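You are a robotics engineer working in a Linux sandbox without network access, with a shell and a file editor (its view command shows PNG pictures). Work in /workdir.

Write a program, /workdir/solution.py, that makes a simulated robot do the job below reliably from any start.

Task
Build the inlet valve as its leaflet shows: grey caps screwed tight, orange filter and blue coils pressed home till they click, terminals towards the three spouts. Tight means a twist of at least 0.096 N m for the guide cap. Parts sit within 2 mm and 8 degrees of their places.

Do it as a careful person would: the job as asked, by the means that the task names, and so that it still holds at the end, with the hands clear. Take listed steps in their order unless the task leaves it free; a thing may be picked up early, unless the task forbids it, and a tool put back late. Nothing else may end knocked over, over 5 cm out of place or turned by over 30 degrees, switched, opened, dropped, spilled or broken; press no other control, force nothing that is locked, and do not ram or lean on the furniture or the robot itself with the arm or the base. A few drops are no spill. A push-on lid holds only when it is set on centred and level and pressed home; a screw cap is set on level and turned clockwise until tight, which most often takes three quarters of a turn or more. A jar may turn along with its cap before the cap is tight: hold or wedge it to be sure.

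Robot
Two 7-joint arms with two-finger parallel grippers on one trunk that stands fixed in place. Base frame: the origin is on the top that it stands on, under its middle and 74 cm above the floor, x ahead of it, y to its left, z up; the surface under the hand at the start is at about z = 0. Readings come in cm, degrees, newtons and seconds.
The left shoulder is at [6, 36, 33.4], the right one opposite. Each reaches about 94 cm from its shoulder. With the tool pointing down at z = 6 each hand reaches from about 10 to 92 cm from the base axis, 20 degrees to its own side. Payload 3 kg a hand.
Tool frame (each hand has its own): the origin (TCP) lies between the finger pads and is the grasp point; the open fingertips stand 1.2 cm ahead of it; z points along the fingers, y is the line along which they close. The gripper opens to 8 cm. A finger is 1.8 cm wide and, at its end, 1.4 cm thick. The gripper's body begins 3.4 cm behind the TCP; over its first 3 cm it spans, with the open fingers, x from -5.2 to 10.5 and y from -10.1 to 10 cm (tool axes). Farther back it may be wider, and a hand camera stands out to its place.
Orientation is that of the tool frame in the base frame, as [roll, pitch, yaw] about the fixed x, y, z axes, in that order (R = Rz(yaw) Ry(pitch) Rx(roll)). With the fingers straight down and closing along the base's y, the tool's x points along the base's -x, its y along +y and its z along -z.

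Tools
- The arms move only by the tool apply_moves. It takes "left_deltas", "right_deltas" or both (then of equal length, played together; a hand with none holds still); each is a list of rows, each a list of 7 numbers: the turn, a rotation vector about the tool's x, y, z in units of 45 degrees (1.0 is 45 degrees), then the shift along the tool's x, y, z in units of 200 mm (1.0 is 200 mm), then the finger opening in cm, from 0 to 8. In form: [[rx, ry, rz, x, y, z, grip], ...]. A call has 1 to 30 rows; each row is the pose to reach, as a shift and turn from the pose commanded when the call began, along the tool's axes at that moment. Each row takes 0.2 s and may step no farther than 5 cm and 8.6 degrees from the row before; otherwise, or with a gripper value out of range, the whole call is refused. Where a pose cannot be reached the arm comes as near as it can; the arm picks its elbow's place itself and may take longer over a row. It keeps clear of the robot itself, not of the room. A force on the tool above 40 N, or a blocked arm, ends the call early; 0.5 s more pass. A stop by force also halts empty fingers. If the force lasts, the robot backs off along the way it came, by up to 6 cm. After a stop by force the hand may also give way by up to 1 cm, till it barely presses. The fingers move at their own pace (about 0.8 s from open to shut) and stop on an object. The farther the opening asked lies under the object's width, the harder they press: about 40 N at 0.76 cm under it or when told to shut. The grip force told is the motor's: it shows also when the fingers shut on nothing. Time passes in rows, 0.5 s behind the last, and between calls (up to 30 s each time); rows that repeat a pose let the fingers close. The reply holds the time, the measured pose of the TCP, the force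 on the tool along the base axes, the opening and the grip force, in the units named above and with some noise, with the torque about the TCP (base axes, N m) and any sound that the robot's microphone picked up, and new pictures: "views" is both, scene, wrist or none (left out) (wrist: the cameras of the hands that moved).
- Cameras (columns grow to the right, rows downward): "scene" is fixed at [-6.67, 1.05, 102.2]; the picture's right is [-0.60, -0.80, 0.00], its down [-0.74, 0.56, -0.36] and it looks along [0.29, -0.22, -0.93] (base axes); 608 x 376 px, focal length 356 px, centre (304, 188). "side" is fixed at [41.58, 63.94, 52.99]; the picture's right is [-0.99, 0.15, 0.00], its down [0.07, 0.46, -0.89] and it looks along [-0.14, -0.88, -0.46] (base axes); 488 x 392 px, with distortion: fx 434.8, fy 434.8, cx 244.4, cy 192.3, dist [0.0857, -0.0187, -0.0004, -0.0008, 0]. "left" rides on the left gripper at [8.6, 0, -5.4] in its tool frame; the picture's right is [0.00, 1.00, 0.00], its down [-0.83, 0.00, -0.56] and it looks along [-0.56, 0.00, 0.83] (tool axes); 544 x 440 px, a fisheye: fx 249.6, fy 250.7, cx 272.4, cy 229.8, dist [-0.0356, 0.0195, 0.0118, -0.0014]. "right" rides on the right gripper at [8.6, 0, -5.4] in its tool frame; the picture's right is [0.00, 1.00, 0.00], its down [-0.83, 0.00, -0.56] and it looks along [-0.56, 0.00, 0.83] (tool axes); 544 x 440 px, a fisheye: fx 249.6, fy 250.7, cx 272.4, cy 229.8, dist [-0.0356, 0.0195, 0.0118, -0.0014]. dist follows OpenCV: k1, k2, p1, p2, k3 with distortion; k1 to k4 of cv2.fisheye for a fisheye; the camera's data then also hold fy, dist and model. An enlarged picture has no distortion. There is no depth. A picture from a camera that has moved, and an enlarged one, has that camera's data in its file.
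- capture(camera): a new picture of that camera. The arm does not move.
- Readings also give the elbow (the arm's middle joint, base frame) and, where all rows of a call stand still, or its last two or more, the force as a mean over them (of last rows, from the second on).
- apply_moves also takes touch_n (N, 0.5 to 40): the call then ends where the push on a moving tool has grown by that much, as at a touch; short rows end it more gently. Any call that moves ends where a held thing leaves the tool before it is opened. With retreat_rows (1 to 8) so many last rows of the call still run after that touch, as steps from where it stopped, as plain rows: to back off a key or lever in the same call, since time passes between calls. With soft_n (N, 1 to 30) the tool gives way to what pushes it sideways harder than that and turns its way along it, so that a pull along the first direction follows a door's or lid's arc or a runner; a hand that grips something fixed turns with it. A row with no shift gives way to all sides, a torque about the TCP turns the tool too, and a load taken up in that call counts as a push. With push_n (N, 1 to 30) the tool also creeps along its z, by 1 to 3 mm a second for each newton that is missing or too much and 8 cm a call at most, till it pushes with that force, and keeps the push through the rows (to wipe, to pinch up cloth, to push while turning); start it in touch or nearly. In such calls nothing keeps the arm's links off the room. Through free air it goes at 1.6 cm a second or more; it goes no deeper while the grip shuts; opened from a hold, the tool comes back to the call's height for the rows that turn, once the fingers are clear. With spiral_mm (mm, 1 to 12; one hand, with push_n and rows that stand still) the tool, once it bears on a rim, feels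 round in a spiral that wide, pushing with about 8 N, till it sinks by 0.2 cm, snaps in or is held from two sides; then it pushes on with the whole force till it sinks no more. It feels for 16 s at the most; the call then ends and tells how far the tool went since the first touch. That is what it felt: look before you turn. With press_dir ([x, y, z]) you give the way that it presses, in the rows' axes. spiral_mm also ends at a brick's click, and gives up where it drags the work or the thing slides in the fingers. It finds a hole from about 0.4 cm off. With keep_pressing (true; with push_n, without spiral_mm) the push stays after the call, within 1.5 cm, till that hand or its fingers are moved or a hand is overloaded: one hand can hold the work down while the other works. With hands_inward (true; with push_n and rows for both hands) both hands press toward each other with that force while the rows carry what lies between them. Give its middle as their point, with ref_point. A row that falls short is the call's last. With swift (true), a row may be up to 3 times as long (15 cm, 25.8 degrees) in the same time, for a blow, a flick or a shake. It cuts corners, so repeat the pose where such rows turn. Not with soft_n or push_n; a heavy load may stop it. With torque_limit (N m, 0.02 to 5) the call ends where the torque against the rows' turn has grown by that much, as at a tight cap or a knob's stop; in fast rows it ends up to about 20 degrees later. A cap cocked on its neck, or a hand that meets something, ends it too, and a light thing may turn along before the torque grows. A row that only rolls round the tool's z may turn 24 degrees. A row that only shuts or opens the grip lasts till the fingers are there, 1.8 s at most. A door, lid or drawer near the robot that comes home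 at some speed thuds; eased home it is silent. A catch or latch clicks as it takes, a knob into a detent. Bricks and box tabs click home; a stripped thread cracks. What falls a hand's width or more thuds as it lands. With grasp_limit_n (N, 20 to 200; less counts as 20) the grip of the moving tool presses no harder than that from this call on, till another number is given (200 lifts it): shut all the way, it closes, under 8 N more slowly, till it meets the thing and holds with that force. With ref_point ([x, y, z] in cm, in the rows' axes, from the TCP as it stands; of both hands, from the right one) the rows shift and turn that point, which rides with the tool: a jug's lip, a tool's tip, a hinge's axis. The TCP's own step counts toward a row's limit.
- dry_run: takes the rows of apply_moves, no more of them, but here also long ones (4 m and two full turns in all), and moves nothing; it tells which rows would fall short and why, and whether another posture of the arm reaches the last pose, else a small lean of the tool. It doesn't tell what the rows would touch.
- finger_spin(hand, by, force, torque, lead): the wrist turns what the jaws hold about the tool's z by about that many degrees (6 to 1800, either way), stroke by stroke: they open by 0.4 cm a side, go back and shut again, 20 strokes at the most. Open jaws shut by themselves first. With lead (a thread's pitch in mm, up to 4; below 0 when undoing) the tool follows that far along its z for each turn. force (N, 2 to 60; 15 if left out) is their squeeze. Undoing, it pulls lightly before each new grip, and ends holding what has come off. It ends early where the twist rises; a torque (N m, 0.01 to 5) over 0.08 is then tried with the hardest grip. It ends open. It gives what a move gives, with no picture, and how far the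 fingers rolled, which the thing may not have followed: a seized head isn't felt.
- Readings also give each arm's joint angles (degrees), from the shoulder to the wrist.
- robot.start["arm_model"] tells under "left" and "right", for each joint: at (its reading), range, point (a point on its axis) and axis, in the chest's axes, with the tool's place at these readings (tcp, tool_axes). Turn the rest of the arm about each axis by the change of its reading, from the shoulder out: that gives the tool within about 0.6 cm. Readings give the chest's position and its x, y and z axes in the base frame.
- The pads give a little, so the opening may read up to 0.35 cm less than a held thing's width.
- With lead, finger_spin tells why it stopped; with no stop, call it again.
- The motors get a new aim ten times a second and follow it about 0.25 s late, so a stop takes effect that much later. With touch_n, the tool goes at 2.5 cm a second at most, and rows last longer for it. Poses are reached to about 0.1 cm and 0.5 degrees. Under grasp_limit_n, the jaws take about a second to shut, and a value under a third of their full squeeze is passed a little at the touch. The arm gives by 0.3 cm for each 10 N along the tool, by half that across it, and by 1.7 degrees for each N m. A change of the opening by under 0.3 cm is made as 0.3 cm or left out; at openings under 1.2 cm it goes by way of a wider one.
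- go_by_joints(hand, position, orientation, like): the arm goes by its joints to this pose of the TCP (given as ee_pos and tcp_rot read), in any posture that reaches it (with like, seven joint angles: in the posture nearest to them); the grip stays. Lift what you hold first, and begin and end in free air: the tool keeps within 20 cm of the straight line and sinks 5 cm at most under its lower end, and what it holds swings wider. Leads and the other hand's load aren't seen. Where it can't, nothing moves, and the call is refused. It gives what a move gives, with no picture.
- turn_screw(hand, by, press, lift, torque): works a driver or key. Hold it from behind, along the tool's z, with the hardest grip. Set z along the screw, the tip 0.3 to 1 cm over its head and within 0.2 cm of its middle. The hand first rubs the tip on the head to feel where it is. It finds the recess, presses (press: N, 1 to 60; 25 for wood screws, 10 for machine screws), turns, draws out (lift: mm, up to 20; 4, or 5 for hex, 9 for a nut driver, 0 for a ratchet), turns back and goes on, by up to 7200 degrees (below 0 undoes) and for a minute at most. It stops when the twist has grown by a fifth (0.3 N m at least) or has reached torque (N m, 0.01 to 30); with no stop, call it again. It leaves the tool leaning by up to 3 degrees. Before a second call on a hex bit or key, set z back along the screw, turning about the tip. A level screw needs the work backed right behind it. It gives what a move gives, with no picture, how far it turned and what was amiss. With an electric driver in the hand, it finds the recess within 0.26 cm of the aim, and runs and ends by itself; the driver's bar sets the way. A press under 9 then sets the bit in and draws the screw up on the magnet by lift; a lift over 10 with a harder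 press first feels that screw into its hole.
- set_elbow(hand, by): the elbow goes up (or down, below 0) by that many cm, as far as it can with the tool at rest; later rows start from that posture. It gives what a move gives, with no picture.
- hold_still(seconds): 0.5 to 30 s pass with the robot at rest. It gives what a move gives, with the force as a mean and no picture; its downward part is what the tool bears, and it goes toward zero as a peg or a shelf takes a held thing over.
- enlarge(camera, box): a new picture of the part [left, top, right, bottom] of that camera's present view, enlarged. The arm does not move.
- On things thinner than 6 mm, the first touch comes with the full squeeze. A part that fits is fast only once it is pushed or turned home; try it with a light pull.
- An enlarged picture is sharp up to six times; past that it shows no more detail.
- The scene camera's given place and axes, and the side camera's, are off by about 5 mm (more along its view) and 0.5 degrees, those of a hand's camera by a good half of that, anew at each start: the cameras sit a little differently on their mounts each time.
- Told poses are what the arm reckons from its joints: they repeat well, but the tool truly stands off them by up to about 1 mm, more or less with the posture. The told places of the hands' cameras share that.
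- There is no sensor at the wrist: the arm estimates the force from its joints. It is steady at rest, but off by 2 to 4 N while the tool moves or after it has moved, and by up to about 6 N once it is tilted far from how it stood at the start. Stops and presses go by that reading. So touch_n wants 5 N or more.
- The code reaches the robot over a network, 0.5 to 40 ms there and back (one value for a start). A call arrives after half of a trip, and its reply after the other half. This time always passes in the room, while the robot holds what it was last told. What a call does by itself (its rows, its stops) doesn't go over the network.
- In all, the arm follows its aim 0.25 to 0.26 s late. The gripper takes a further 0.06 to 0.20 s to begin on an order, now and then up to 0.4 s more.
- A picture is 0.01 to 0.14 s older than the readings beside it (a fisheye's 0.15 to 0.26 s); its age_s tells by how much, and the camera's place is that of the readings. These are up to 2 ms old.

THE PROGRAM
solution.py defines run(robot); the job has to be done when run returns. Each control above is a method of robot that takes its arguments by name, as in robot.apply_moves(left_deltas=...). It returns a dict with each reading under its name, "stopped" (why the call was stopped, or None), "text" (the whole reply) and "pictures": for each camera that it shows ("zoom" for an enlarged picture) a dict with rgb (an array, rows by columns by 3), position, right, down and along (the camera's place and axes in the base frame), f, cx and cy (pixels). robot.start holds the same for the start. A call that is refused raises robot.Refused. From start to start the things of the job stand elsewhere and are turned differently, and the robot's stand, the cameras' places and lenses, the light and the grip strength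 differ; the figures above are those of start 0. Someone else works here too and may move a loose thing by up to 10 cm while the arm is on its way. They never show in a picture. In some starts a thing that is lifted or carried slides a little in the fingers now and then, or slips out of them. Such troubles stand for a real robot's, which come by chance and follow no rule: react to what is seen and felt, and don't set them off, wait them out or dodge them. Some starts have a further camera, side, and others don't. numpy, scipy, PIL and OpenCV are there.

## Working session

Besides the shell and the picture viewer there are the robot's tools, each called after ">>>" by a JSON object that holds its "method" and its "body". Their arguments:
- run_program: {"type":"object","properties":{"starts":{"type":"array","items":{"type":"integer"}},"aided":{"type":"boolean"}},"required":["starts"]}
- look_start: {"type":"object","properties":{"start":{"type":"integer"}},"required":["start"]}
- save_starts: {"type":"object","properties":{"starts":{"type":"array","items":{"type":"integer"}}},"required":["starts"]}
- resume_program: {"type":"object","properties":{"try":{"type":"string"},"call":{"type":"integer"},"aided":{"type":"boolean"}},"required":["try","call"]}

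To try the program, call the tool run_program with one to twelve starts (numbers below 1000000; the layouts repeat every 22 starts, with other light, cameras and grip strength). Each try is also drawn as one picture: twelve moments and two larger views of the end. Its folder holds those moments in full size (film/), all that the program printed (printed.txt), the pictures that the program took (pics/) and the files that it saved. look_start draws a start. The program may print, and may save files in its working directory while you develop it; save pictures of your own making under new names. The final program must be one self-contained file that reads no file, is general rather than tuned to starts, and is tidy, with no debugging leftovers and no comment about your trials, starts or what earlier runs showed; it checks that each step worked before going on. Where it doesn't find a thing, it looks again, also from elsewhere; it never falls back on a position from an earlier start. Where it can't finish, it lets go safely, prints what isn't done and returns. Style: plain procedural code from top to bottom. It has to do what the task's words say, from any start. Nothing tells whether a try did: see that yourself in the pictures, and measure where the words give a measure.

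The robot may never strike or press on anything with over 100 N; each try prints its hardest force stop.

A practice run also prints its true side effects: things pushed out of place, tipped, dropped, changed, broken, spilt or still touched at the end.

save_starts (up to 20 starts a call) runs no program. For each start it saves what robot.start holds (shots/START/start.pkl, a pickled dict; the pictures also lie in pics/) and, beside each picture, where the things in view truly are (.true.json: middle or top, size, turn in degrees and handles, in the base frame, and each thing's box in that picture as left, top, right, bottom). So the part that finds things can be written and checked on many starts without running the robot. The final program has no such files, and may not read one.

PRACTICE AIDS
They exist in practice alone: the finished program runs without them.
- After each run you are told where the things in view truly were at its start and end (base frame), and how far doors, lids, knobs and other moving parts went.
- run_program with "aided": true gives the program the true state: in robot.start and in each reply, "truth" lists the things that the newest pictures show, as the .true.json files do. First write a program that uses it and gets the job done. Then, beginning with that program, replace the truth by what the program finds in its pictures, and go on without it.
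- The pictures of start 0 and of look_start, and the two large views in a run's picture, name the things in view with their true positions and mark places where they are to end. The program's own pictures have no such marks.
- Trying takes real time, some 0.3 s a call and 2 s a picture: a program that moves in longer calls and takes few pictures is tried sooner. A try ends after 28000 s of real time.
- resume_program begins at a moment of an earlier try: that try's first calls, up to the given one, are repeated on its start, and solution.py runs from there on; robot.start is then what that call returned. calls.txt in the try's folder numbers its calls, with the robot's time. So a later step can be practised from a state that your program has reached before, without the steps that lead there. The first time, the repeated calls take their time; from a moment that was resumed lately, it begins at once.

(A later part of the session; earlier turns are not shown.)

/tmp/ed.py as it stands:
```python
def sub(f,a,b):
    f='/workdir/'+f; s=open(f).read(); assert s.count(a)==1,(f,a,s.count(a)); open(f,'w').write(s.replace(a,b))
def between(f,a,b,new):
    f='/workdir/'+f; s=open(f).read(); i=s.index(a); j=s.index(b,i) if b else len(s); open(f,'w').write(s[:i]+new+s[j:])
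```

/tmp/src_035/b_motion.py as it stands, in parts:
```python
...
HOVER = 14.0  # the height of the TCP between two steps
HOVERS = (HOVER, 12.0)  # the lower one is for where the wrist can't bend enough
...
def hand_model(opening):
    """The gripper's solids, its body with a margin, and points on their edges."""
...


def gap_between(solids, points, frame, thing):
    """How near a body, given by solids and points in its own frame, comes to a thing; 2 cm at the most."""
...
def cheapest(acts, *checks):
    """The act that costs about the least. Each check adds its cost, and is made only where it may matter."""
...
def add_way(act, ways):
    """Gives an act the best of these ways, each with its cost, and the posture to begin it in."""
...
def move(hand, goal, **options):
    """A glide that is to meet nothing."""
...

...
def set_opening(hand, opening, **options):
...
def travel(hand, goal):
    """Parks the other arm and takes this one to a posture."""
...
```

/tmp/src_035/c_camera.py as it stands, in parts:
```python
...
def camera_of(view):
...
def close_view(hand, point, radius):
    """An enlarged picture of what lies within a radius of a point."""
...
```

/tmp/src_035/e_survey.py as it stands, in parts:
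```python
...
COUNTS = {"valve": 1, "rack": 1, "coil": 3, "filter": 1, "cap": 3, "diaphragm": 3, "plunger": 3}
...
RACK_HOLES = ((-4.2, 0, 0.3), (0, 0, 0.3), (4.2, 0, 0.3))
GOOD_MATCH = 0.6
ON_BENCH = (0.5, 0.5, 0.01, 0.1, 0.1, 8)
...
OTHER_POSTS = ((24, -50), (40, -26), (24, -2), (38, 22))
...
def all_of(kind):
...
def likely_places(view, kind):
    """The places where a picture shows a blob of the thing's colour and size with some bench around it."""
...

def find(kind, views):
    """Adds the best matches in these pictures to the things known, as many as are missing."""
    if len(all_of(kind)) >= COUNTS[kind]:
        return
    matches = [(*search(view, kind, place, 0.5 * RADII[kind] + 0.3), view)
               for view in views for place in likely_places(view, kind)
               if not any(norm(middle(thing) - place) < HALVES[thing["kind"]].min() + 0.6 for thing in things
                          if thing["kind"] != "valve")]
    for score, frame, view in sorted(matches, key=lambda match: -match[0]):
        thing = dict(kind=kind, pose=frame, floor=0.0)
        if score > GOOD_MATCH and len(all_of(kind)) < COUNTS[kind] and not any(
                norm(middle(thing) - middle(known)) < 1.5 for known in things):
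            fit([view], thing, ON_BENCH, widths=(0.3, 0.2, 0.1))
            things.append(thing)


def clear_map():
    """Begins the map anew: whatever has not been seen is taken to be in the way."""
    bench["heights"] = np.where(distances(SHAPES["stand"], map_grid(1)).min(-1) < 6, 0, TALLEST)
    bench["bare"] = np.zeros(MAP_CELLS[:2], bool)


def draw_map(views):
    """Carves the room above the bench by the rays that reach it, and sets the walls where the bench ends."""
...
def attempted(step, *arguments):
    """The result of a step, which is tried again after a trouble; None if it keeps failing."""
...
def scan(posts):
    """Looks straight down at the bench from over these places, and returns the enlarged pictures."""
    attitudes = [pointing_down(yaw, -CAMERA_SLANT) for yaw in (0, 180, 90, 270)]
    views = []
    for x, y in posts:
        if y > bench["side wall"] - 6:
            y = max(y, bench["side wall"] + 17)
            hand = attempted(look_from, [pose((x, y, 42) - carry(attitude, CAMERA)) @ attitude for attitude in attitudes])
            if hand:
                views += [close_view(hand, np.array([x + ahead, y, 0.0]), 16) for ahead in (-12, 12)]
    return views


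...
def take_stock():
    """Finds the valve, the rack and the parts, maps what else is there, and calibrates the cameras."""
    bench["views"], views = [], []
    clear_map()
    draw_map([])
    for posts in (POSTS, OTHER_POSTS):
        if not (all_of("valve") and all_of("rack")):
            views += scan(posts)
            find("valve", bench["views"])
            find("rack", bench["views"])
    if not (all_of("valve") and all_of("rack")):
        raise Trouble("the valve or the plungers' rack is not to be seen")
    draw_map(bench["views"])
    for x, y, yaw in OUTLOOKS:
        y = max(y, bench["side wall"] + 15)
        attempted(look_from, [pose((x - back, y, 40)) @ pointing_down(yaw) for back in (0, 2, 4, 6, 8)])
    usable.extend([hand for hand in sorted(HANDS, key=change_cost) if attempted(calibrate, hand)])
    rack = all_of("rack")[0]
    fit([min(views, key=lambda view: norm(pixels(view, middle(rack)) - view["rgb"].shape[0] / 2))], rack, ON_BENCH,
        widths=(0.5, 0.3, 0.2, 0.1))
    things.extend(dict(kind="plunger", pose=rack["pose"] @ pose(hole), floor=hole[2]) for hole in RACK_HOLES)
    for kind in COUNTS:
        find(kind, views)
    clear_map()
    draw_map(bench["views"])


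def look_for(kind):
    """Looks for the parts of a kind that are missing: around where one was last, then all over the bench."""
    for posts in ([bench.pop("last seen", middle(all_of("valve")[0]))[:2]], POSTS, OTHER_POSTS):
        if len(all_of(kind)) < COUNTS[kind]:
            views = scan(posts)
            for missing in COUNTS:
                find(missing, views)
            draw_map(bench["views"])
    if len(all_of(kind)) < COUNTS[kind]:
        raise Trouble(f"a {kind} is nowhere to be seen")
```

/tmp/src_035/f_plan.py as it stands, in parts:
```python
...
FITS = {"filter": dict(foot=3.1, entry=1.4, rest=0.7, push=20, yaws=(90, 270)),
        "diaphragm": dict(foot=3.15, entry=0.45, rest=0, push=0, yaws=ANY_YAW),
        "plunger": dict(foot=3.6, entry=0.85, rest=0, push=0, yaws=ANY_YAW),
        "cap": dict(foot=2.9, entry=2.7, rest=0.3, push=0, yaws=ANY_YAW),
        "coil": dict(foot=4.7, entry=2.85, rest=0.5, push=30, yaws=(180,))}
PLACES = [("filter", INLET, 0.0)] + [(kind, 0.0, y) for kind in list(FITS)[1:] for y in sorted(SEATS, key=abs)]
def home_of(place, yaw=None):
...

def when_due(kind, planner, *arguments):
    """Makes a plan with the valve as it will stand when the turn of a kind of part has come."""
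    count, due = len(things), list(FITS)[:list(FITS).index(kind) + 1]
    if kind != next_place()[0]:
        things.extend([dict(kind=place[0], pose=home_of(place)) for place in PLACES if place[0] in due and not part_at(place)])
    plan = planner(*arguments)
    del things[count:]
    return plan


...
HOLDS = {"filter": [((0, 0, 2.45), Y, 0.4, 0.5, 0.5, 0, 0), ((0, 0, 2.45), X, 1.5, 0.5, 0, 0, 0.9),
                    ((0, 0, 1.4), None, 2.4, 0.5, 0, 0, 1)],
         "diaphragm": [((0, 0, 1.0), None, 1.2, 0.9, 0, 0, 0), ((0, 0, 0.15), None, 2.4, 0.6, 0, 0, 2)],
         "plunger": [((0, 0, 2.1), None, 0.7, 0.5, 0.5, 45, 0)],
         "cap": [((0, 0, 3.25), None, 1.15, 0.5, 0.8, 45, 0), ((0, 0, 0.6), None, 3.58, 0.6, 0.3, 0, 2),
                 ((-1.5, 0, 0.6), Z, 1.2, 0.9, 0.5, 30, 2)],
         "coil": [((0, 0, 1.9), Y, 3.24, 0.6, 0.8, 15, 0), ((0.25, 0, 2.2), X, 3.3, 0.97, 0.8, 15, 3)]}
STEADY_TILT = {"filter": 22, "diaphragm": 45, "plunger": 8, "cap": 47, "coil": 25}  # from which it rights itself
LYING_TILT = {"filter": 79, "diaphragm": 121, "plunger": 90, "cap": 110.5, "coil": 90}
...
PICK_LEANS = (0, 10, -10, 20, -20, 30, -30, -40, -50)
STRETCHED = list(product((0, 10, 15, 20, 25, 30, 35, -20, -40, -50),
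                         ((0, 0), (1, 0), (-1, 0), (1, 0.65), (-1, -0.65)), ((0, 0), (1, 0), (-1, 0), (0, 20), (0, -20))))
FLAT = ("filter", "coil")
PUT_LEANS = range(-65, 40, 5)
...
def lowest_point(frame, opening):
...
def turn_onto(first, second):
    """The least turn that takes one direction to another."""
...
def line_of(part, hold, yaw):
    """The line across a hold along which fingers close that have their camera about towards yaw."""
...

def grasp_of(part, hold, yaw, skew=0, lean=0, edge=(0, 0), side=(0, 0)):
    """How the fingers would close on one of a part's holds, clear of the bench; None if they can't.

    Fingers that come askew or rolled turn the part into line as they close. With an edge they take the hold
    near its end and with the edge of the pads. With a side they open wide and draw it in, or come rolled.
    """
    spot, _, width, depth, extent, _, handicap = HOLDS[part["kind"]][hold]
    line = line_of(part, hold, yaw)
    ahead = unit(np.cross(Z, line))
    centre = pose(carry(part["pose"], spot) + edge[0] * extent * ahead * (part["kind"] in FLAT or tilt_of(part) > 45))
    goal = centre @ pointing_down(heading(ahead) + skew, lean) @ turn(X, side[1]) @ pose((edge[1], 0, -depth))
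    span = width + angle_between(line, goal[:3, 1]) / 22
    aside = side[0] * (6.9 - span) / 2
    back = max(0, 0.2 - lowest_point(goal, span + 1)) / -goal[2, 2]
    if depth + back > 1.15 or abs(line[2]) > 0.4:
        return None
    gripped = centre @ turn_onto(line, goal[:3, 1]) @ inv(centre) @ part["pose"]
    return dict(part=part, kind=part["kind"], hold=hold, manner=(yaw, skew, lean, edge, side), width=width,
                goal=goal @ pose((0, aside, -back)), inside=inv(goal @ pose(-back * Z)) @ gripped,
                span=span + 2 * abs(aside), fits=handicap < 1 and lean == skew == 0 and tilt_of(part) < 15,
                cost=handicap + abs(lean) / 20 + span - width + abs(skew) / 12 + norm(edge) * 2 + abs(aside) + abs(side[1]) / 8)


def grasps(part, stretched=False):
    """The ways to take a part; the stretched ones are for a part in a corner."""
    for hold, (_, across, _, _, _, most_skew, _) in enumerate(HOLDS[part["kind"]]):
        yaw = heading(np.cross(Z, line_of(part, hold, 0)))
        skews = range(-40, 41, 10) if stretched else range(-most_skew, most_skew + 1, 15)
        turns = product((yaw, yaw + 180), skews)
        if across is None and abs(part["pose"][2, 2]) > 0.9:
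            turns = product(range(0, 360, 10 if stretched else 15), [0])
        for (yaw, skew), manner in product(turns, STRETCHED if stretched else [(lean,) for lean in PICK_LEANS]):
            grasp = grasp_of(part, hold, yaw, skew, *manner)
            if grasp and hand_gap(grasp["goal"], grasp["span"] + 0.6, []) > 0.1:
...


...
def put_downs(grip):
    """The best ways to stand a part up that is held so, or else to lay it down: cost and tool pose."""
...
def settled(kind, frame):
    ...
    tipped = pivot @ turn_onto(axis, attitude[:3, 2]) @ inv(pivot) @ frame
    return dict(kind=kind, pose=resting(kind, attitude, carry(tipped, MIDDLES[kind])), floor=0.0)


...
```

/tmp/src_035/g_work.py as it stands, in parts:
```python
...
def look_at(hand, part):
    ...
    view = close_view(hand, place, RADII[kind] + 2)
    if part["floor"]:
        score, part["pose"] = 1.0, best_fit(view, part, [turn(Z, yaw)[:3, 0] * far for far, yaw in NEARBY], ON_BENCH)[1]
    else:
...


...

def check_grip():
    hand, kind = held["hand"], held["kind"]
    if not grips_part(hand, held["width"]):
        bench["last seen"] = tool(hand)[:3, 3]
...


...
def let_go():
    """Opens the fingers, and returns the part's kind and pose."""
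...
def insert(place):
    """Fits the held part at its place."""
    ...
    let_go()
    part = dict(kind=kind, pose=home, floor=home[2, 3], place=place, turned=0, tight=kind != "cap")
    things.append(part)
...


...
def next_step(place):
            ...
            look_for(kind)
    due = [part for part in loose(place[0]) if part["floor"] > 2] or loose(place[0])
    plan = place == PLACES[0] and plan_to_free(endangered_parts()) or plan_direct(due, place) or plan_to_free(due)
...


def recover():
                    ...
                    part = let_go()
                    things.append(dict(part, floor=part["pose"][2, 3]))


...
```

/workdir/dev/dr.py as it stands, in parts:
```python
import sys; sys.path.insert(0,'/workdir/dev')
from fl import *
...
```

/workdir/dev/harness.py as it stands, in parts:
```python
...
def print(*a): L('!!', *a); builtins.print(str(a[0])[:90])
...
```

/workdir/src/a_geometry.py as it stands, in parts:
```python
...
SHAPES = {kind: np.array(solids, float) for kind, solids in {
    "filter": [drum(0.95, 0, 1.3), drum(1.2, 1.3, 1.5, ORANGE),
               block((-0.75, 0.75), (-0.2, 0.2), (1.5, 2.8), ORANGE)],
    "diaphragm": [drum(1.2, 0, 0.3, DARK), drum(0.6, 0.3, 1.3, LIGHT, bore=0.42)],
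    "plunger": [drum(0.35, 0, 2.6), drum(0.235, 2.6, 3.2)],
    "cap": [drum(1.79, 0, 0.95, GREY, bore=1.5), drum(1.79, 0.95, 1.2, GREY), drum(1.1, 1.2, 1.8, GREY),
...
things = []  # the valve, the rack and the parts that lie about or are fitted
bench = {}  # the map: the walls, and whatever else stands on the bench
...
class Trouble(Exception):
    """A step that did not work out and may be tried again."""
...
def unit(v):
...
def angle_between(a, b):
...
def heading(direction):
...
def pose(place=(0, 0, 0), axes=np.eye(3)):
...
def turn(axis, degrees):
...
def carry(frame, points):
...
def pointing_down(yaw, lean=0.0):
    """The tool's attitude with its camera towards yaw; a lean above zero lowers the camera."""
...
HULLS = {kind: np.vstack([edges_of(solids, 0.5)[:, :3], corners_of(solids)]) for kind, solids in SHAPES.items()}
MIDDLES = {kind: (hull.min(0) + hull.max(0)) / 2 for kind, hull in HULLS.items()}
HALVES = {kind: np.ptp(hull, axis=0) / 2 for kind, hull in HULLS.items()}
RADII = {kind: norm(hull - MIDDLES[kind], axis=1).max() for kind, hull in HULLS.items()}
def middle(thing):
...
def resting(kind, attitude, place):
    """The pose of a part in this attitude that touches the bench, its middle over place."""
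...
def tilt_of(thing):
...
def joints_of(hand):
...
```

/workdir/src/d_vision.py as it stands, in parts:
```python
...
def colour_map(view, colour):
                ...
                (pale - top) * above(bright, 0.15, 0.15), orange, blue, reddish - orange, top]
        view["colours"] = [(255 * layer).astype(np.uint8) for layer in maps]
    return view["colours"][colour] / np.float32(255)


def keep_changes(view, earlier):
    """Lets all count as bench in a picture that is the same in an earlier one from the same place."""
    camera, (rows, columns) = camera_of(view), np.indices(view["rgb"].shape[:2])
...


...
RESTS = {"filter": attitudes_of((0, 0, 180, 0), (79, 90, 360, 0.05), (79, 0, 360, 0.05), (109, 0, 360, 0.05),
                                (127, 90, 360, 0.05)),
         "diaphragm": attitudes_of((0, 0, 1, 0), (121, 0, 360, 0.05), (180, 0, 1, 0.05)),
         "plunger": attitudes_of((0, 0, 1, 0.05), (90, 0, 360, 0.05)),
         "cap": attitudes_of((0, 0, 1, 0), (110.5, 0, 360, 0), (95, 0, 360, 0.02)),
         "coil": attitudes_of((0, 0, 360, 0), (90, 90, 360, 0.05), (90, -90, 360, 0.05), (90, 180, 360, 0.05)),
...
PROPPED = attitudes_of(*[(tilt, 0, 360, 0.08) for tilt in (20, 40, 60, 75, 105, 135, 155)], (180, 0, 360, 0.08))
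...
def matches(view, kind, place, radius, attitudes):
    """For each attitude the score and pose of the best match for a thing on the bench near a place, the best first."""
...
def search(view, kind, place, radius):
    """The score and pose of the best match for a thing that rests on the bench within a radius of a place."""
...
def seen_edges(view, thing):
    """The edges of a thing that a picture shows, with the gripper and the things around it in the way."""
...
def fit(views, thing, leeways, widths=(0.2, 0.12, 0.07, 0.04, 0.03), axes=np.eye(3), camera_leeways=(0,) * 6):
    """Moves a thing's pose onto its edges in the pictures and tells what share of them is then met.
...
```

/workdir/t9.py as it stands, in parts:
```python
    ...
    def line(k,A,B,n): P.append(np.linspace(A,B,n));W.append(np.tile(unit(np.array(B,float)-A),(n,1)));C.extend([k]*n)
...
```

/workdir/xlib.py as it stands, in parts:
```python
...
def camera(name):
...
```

View /workdir/v/d2.png

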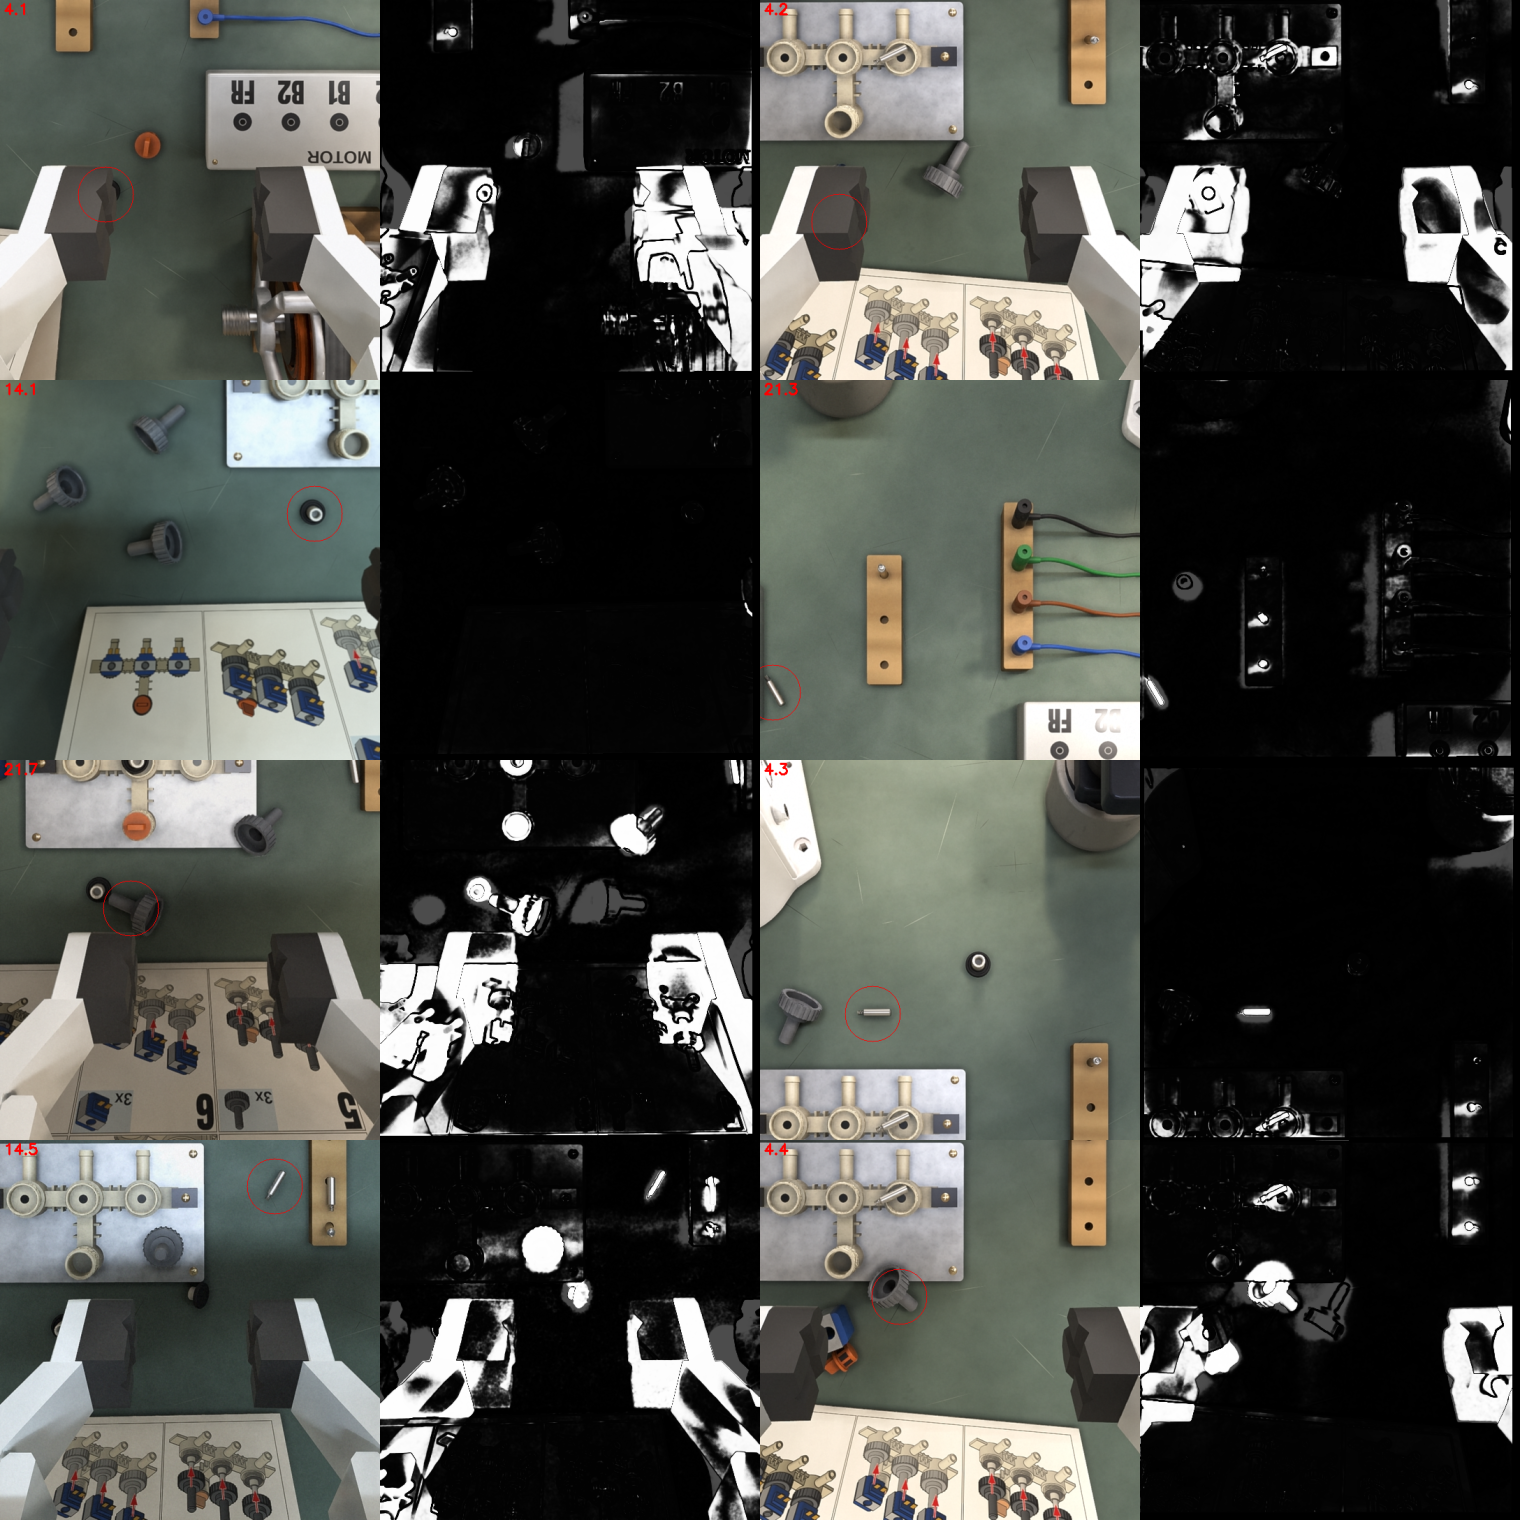

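```bash
cd /workdir; python - <<'EOF'
exec(open('/workdir/dev/ed.py').read())
sub('src/f_plan.py','''    back = max(0, 0.2 - lowest_point(goal, span + 1)) / -goal[2, 2]
    if depth + back > 1.15 or abs(line[2]) > 0.4:
        return None
''','''    back = np.clip(np.inf if shallow else (0.2 - lowest_point(goal, span + 1)) / -goal[2, 2], 0, 1.1 - depth)
    if lowest_point(goal @ pose(-back * Z), span + 1) < 0.1 or abs(line[2]) > 0.4:
        return None
''')
sub('src/f_plan.py','edge=(0, 0), side=(0, 0)):','edge=(0, 0), side=(0, 0), shallow=False):')
sub('src/f_plan.py','manner=(yaw, skew, lean, edge, side), width=width,','manner=(yaw, skew, lean, edge, side, shallow), width=width,')
EOF
cat > /tmp/g1.py <<'EOF'
import sys; sys.path.insert(0,'/workdir/dev')
from fl import *
globals().update(S)
for kind,tilt,roll in [('plunger',90,0),('diaphragm',123,0),('diaphragm',104,0),('diaphragm',180,0),('filter',81,90),('filter',81,45),('filter',81,0),('filter',109,0),('filter',127,90),('cap',110.5,0),('coil',90,90),('coil',90,180),('coil',180,0)]:
    part=dict(kind=kind,pose=resting(kind,turn(Y,tilt)@turn(Z,roll),(30,0)),floor=0.0); out=[]
    for hold in range(len(HOLDS[kind])):
        y0=heading(np.cross(Z,line_of(part,hold,0)))
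        for yaw in (y0,y0+180):
            for lean in (0,10,20,25,30,35,-10,-20,-30,-40,-50):
                for e in (0,0.65,-0.65):
                    g=grasp_of(part,hold,yaw,0,lean,(0,e))
                    if not g: continue
                    solids,pts=hand_model(round(g['width']+0.3,1))
                    gp=gap_between(solids,pts,g['goal'],part)
                    pd=put_downs(g)
                    if pd and gp>0.05:
                        c,goal=pd[0]; out.append((round(c+g['cost'],1),f"h{hold} l{lean} e{e} put{np.degrees(np.arcsin(-goal[2,0])):.0f} t{angle_between((goal@g['inside'])[:3,2],Z):.0f}"))
    print(kind,tilt,roll,len(out),sorted(out)[:5])
EOF
python /tmp/g1.py
```

```text
plunger 90 0 20 [(np.float64(4.7), 'h0 l30 e-0.65 put-55 t5'), (np.float64(10.0), 'h0 l0 e0 put-0 t90'), (np.float64(10.0), 'h0 l0 e0 put-0 t90'), (np.float64(11.3), 'h0 l0 e-0.65 put-0 t90'), (np.float64(11.3), 'h0 l0 e-0.65 put-0 t90')]
diaphragm 123 0 62 [(np.float64(9.6), 'h1 l-50 e0 put30 t43'), (np.float64(10.4), 'h1 l30 e0.65 put-50 t43'), (np.float64(12.2), 'h0 l-10 e-0.65 put-5 t118'), (np.float64(12.2), 'h0 l10 e0.65 put5 t118'), (np.float64(12.2), 'h1 l0 e0 put-0 t123')]
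diaphragm 104 0 71 [(np.float64(6.1), 'h0 l30 e0.65 put-55 t19'), (np.float64(6.3), 'h0 l25 e0.65 put-55 t24'), (np.float64(6.6), 'h0 l20 e0.65 put-55 t29'), (np.float64(7.1), 'h0 l10 e0.65 put-55 t39'), (np.float64(7.6), 'h0 l-30 e-0.65 put35 t39')]
diaphragm 180 0 60 [(np.float64(14.4), 'h1 l25 e0 put-30 t125'), (np.float64(14.4), 'h1 l25 e0 put-30 t125'), (np.float64(14.5), 'h1 l-30 e0 put25 t125'), (np.float64(14.5), 'h1 l-30 e0 put25 t125'), (np.float64(14.5), 'h1 l0 e0 put-45 t135')]
filter 81 90 86 [(np.float64(3.9), 'h2 l30 e0 put-50 t1'), (np.float64(4.0), 'h2 l35 e0 put-45 t1'), (np.float64(4.1), 'h2 l25 e0 put-50 t6'), (np.float64(4.4), 'h2 l-50 e0 put30 t1'), (np.float64(4.4), 'h2 l20 e0 put-50 t11')]
filter 81 45 62 [(np.float64(3.9), 'h2 l30 e0 put-50 t1'), (np.float64(4.0), 'h2 l35 e0 put-45 t1'), (np.float64(4.1), 'h2 l25 e0 put-50 t6'), (np.float64(4.4), 'h2 l-50 e0 put30 t1'), (np.float64(4.4), 'h2 l20 e0 put-50 t11')]
filter 81 0 86 [(np.float64(3.9), 'h0 l20 e0.65 put-60 t1'), (np.float64(3.9), 'h2 l30 e0 put-50 t1'), (np.float64(4.0), 'h0 l10 e0.65 put-65 t6'), (np.float64(4.0), 'h0 l25 e0.65 put-55 t1'), (np.float64(4.0), 'h2 l35 e0 put-45 t1')]
filter 109 0 73 [(np.float64(11.3), 'h0 l-20 e0 put10 t79'), (np.float64(11.3), 'h0 l20 e0 put-10 t79'), (np.float64(12.0), 'h2 l-10 e0 put20 t79'), (np.float64(12.0), 'h2 l10 e0 put-20 t79'), (np.float64(12.1), 'h0 l0 e-0.65 put30 t79')]
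filter 127 90 62 [(np.float64(12.9), 'h2 l-20 e0 put25 t82'), (np.float64(12.9), 'h2 l20 e0 put-25 t82'), (np.float64(13.1), 'h2 l-10 e0 put30 t87'), (np.float64(13.1), 'h2 l10 e0 put-30 t87'), (np.float64(13.1), 'h2 l25 e0 put-20 t82')]
cap 110.5 0 132 [(np.float64(4.4), 'h0 l35 e0 put-65 t11'), (np.float64(4.7), 'h0 l30 e0 put-65 t16'), (np.float64(4.9), 'h0 l25 e0 put-65 t21'), (np.float64(5.2), 'h0 l20 e0 put-65 t26'), (np.float64(5.7), 'h0 l10 e0 put-65 t36')]
coil 90 90 12 [(np.float64(7.3), 'h1 l30 e0.65 put-60 t0'), (np.float64(7.4), 'h1 l20 e0.65 put-65 t5'), (np.float64(7.4), 'h1 l35 e0.65 put-55 t0'), (np.float64(7.6), 'h1 l25 e0.65 put-60 t5'), (np.float64(7.9), 'h1 l10 e0.65 put-65 t15')]
coil 90 180 66 [(np.float64(3.1), 'h0 l35 e0 put-55 t0'), (np.float64(3.4), 'h0 l30 e0 put-55 t5'), (np.float64(3.6), 'h0 l25 e0 put-55 t10'), (np.float64(3.9), 'h0 l-50 e0 put35 t5'), (np.float64(3.9), 'h0 l20 e0 put-55 t15')]
coil 180 0 56 [(np.float64(13.0), 'h0 l30 e0 put-60 t90'), (np.float64(13.1), 'h0 l35 e0 put-55 t90'), (np.float64(13.3), 'h0 l25 e0 put-60 t95'), (np.float64(13.5), 'h0 l20 e0 put-60 t100'), (np.float64(13.5), 'h0 l35 e0 put-50 t95')]
```

```bash
cd /workdir; python - <<'EOF'
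exec(open('/workdir/dev/ed.py').read())
between('src/e_survey.py','def find(kind, views):','def clear_map():','''def likely_matches(kind, views):
    """The score, pose and picture of each match for a thing that is not known yet, the best first."""
    found = [(*search(view, kind, place, 0.5 * RADII[kind] + 0.3), view)
             for view in views for place in likely_places(view, kind)
             if not any(norm(middle(thing) - place) < HALVES[thing["kind"]].min() + 0.6 for thing in things
                        if thing["kind"] not in ("valve", "rack"))]
    return sorted(found, key=lambda match: -match[0])


def find(kind, views):
    """Adds the best matches in these pictures to the things known, as many as are missing."""
    for score, frame, view in likely_matches(kind, views) if len(all_of(kind)) < COUNTS[kind] else []:
        thing = dict(kind=kind, pose=frame)
        if score > GOOD_MATCH and len(all_of(kind)) < COUNTS[kind] and not any(
                norm(middle(thing) - middle(known)) < 1.5 for known in things):
            fit([view], thing, ON_BENCH, widths=(0.3, 0.2, 0.1))
            things.append(thing)


''')
sub('src/e_survey.py','''                views += [close_view(hand, np.array([x + ahead, y, 0.0]), 16) for ahead in (-12, 12)]
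''','''                views += [dict(close_view(hand, aim, 16), aim=aim, posture=joints_of(hand))
                          for aim in np.array([(x - 12, y, 0.0), (x + 12, y, 0.0)])]
''')
sub('src/e_survey.py','''    bench["views"], views = [], []
''','''    bench["views"], bench["survey"] = [], []
    views = bench["survey"]
''')
sub('src/e_survey.py','pose=rack["pose"] @ pose(hole), floor=hole[2])','pose=rack["pose"] @ pose(hole), propped=True)')
s=open('src/e_survey.py').read(); open('src/e_survey.py','w').write(s[:s.index('\n\ndef look_for(kind):')])
sub('src/d_vision.py','''def keep_changes(view, earlier):
    """Lets all count as bench in a picture that is the same in an earlier one from the same place."""''','''def changes_in(view, earlier):
    """A picture in which all counts as bench that is the same in an earlier one from the same place."""''')
sub('src/d_vision.py','''    view["colours"] = [(255 * layer).astype(np.uint8) for layer in maps]


def slopes(''','''    return dict(view, colours=[(255 * layer).astype(np.uint8) for layer in maps])


def slopes(''')
sub('src/f_plan.py','''def when_due(kind, planner''','''def when_due(kind, planner''')
sub('src/f_plan.py','''pose=resting(kind, attitude, carry(tipped, MIDDLES[kind])), floor=0.0)''','''pose=resting(kind, attitude, carry(tipped, MIDDLES[kind])))''')
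sub('src/f_plan.py','''"diaphragm": 45,''','''"diaphragm": 54,''')
sub('src/f_plan.py','''FLAT = ("filter", "coil")''','''FALLEN = list(product((*PICK_LEANS, 35), ((0, 0), (0, 0.65), (0, -0.65)), [(0, 0)], (False, True)))
FLAT = ("filter", "coil")''')
sub('src/f_plan.py','''near its end and with the edge of the pads. With a side they open wide and draw it in, or come rolled.
''','''near its end and with the edge of the pads. With a side they open wide and draw it in, or come rolled.
    A shallow grasp is with their very tips.
''')
sub('src/f_plan.py','''+ abs(aside) + abs(side[1]) / 8)''','''+ abs(aside)
                + abs(side[1]) / 8 + 2 * shallow)''')
sub('src/f_plan.py','''    """The ways to take a part; the stretched ones are for a part in a corner."""
''','''    """The ways to take a part; the stretched ones are for a part in a corner."""
    fallen = tilt_of(part) > 15 and (part["kind"] != "cap" or part.get("propped"))
    manners = FALLEN if fallen else [(lean,) for lean in PICK_LEANS]
    if stretched:
        manners = [(*manner, shallow) for manner in STRETCHED for shallow in {False, bool(fallen)}]
''')
sub('src/f_plan.py','product(turns, STRETCHED if stretched else [(lean,) for lean in PICK_LEANS]):','product(turns, manners):')
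sub('src/g_work.py','''    if part["floor"]:
''','''    if part.get("propped"):
''')
sub('src/g_work.py','pose=home, floor=home[2, 3], place=place','pose=home, propped=True, place=place')
sub('src/g_work.py','if part["floor"] > 2]','if middle(part)[2] > 3.5]')
sub('src/g_work.py','things.append(dict(part, floor=part["pose"][2, 3]))','things.append(dict(part, propped=True))')
sub('src/g_work.py','''    check_grip()
    let_go()
    part = dict(kind=kind, pose=home''','''    if not FITS[kind]["push"]:
        check_grip()
    let_go()
    part = dict(kind=kind, pose=home''')
open('src/f_seek.py','w').write('''

# ---------------------------------------------------------------- looking for a part that has fallen or been moved

def empty_holes(kind):
    """The poses of a part in the free places of the valve and of the rack."""
    holes = [home_of(place) for place in PLACES if place[0] == kind]
    holes += [all_of("rack")[0]["pose"] @ pose(hole) for hole in RACK_HOLES if kind == "plunger"]
    return [hole for hole in holes if not any(norm(part["pose"][:3, 3] - hole[:3, 3]) < 1.5 for part in all_of(kind))]


def gap_to_things(kind, frame):
    return min(gap_between(SHAPES[kind], HULLS[kind], frame, thing) for thing in things)


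def poses_like(view, kind, frame):
    """The poses that a match may stand for: in several attitudes, on the bench or on something nearer to the camera."""
    place, unlike = carry(frame, MIDDLES[kind]), [frame]
    for _, match in matches(view, kind, place, 0.8, RESTS[kind] + PROPPED):
        if len(unlike) < 7 and all(angle_between(match[:3, 2], known[:3, 2]) > 25 for known in unlike):
            unlike.append(match)
    sight = unit(camera_of(view)[:3, 3] - place)
    lifted = [pose(far * sight) @ match for match in unlike for far in np.arange(0.8, 10, 0.8)]
    return unlike + [match for match in lifted if gap_to_things(kind, match) < 0.3]


def look_again(survey):
    """Takes pictures of the survey once more, and returns each also with only its changes."""
    views = []
    for earlier in survey:
        hand = earlier["hand"]
        set_opening(hand, 8.0)
        travel(hand, earlier["posture"])
        views.append(close_view(hand, earlier["aim"], 16))
        views.append(changes_in(views[-1], earlier))
    return views


def suspected_poses(kind):
    """For one place after another, the likeliest first: the poses that a missing part may have there."""
    last = bench.pop("last seen", middle(all_of("valve")[0]))[:2]
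    holes = sorted(empty_holes(kind), key=lambda hole: norm(hole[:2, 3] - last))
    while holes and norm(holes[0][:2, 3] - last) < 3:
        yield [holes.pop(0)]
    pairs = sorted(zip(bench["survey"][::2], bench["survey"][1::2]), key=lambda pair: norm(pair[0]["told"][:2, 3] - last))
    visited = []
    for pair, post in [(pair, None) for pair in pairs] + [(None, post) for post in [last, *OTHER_POSTS]]:
        views = (attempted(look_again, pair) or []) if pair else scan([post])
        limit = len(visited) + 3
        for score, frame, view in likely_matches(kind, views):
            place = carry(frame, MIDDLES[kind])
            if score > FAINT_MATCH and len(visited) < limit and all(norm(place - known) > 1.2 for known in visited):
                visited.append(place)
                yield poses_like(view, kind, frame)
    yield from ([hole] for hole in holes)


def two_views(place, radius):
    """A slanting and a steep picture of a place from close by."""
    options = [dict(cost=abs(height - HOVER) / 3 + (hand != usable[0]), hand=hand,
                    way=[pose((*place[:2], height)) @ pointing_down(yaw) @ pose(-back * X) for back in (-3, 8)])
               for hand in usable for height in (*HOVERS, 20) for yaw in range(0, 360, 45)]
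    post = cheapest(options, lambda act: add_way(act, [(0, act["way"])]))
    if post is None:
        return None
    set_opening(post["hand"], 8.0)
    travel(post["hand"], post["posture"])
    first = close_view(post["hand"], place, radius)
    move(post["hand"], post["way"][1])
    return [first, close_view(post["hand"], place, radius)]


def examine(kind, frames):
    """Fits a part from each of these poses to two close pictures, and returns the best with its share of edges met."""
    parts = [dict(kind=kind, pose=frame) for frame in frames]
    views = attempted(two_views, np.mean([middle(part) for part in parts], axis=0), RADII[kind] + 2)
    if views is None:
        return dict(parts[0], share=LEAST_SHARE)
    for part in parts:
        part["share"] = fit(views, part, (0.4, 0.4, 0.4, 12, 12, 12), widths=(0.35, 0.25, 0.18, 0.12, 0.07, 0.04, 0.03))
        part["merit"] = part["share"] * len(seen_edges(views[0], part)[0]) ** 0.3
    part = max(parts, key=lambda part: part["merit"])
    if tilt_of(part) < 5:
        centre = pose(middle(part))
        part["pose"] = centre @ turn_onto(part["pose"][:3, 2], Z) @ inv(centre) @ part["pose"]
    if gap_to_things(kind, part["pose"]) < 0.2 or carry(part["pose"], HULLS[kind])[:, 2].min() > 0.4:
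        return dict(part, propped=True)
    return dict(part, pose=resting(kind, pose(axes=part["pose"][:3, :3]), middle(part)))


def look_for(kind):
    """Looks for a missing part: in the holes that it was over, wherever the bench has changed, then from elsewhere."""
    best = dict(share=0)
    for frames in suspected_poses(kind):
        part = examine(kind, frames)
        if part["share"] > best["share"] and all(norm(middle(part) - middle(known)) > 0.6 for known in all_of(kind)):
            best = part
        if best["share"] > SURE_SHARE:
            break
    if best["share"] < LEAST_SHARE:
        raise Trouble(f"a {kind} is nowhere to be seen")
    things.append(best)
    draw_map(bench["views"])
''')
sub('src/f_seek.py','''def empty_holes(kind):''','''FAINT_MATCH = 0.55
LEAST_SHARE, SURE_SHARE = 0.4, 0.58


def empty_holes(kind):''')
EOF
grep -n "floor" src/*.py dev/harness.py dev/mock.py | cut -c1-160; cat dev/mock.py | head -120
```

```text
dev/harness.py:48:def search(view, kind, place, radius, floor=0.0):
dev/harness.py:50:    s, f = _search(view, kind, place, radius, floor)
dev/mock.py:21:                k=KINDS[r[1]]; A=turn(Z,r[6]+YAW0[k])@turn(Y,110.5 if r[5]>100 else r[5]); things.append(dict(kind=k,pose=resting(k,A,r[2:4]),flo
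"""kinematic mock with true perception: python dev/mock.py starts..."""
import sys,time,pickle,glob,os
G=globals()
exec(compile(''.join(open(f).read() for f in sorted(glob.glob(os.environ.get('SRC','/workdir/src')+'/*.py'))),'src','exec'),G)
np.set_printoptions(precision=1,suppress=True,linewidth=200)
ROWS=pickle.load(open('/workdir/dev/layouts.pkl','rb')); KINDS={'ragm':'diaphragm',' cap':'cap','coil':'coil','lter':'filter'}
RY={r[0]:r[4] for r in ROWS}
def prepare(n):
    n=int(n); m=n if n<16 else next(k for k in range(16) if RY[k]==RY[n])
    a,b=pickle.load(open(f'/workdir/dev/stock{m}.pkl','rb')); things[:]=a; bench.clear(); bench.update(b); fitting_costs.clear(); ease_at.cache_clear()
    for h in HANDS: refused[h].clear(); unfinished.clear()
    bench['side wall']=RY[n]-58; g=map_grid(1); H=bench['heights']
    if 'real' not in bench:
        D=ndimage.distance_transform_edt(H>0); ry=RY[n]
        H=np.where(g[...,1]>ry+6,np.minimum(H,5+1.8*D),np.minimum(H,1+3.5*D))
    bench["distance"]=ndimage.distance_transform_edt(H[...,None]<=np.arange(MAP_CELLS[2]))-.5
    if n>15:
        things[:]=[t for t in things if t['kind'] in('valve','rack','plunger')]
        for r in ROWS:
            if r[0]==n:
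                k=KINDS[r[1]]; A=turn(Z,r[6]+YAW0[k])@turn(Y,110.5 if r[5]>100 else r[5]); things.append(dict(kind=k,pose=resting(k,A,r[2:4]),floor=0.))
YAW0={'diaphragm':0,'cap':0,'coil':270,'filter':0}
def clipped(h,q,g):
    for _ in range(12):
        q,e=follow(h,q,g)
        if leeway(q)>=0: break
        q=np.clip(q,*LIMITS.T); e=norm(tool_at(h,q)[:3,3]-g[:3,3])
    return q,e
class R:
    class Refused(Exception): pass
    def put(s,hand,q):
        T=tool_at(hand,q); return {hand+'_joint angles':list(q),hand+'_ee_pos':T[:3,3],hand+'_tcp_rot':Rotation.from_matrix(T[:3,:3]).as_euler('xyz',degrees=True),'stopped':None,hand+'_force':[0,0,0],hand+'_opening':2,'text':''}
    def apply_moves(s,**k):
        for h in HANDS:
            if h+'_deltas' in k:
                T=tool(h); q=joints_of(h)[None]; assert len(k[h+'_deltas'])<=30
                for r in k[h+'_deltas']: q,e=clipped(h,q,T@pose(np.array(r[3:6])*20)@turn(np.array(r[:3]),45))
                if e>.1 or leeway(q)<0: print('[SHORT]',e,q,end='')
                return s.put(h,q[0])
    def go_by_joints(s,hand,position,orientation,like): s.legs+=1; return s.put(hand,np.array(like))
    def hold_still(s,**k): return {'text':''}
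def fake():
    G.update(snapped=lambda:True,look_at=lambda h,p:None,grips_part=lambda h,w:True,look_at_held=lambda:1,seen_shift=lambda h,p:np.eye(4),tighten=lambda h,c:c.update(tight=True),check_fitted=lambda h,p:True,look_for=lambda k:sys.exit(print('LOST',k)))
    t=take; pp=plan_put_down
    def take2(p):
        lean=np.degrees(np.arcsin(-p['goal'][2,0]))
        if not(p['fits'] and p['cost']<6): print(f"{p['kind'][:3]}{p['hand'][0].upper()}{p['cost']:.0f}"+('' if p['fits'] else f"*({p['hold']},{lean:.0f}"+(f",s{p['manner'][1]}" if p['manner'][1] else '')+(f",{p['manner'][3:]}".replace(' ','') if p['manner'][3:]!=((0,0),(0,0)) else '')+')')+('' if p['way'][-2][2,3]>13 else f"h{p['way'][-2][2,3]:.0f}")+'E'*(len(p['way'])>2)+(f"o{p['opening']-p['width']:.1f}" if p['opening']-p['width']<1.5 else ''),end=' ',flush=True)
        t(p)
    def pp2():
        a=pp()
        if a: print(f">t{angle_between((a['goal']@held['inside'])[:3,2],Z):.0f}",end=' ')
        return a
    G.update(take=take2,plan_put_down=pp2,press_home=lambda h,g,k:glide(h,g) or 1,MOST_TROUBLES=2,MOST_STEPS=60)
def start(n):
    prepare(n); G['robot']=R(); robot.legs=0; held.clear(); usable[:]=HANDS
    for h in HANDS: now.update(robot.put(h,PARKED)); asked[h]=8
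if __name__=='__main__':
    fake()
    for n in sys.argv[1:]:
        start(n); t0=time.process_time()
        choose_builder(); print('\n#',n,usable[0],end=': '); build(); print('| legs',robot.legs,f'{time.process_time()-t0:.0f}s',sum(bool(part_at(p)) for p in PLACES),[(t['kind'],middle(t)[:2].round(1).tolist()) for t in loose(next_place()[0])] if next_place() else '',end='')
```

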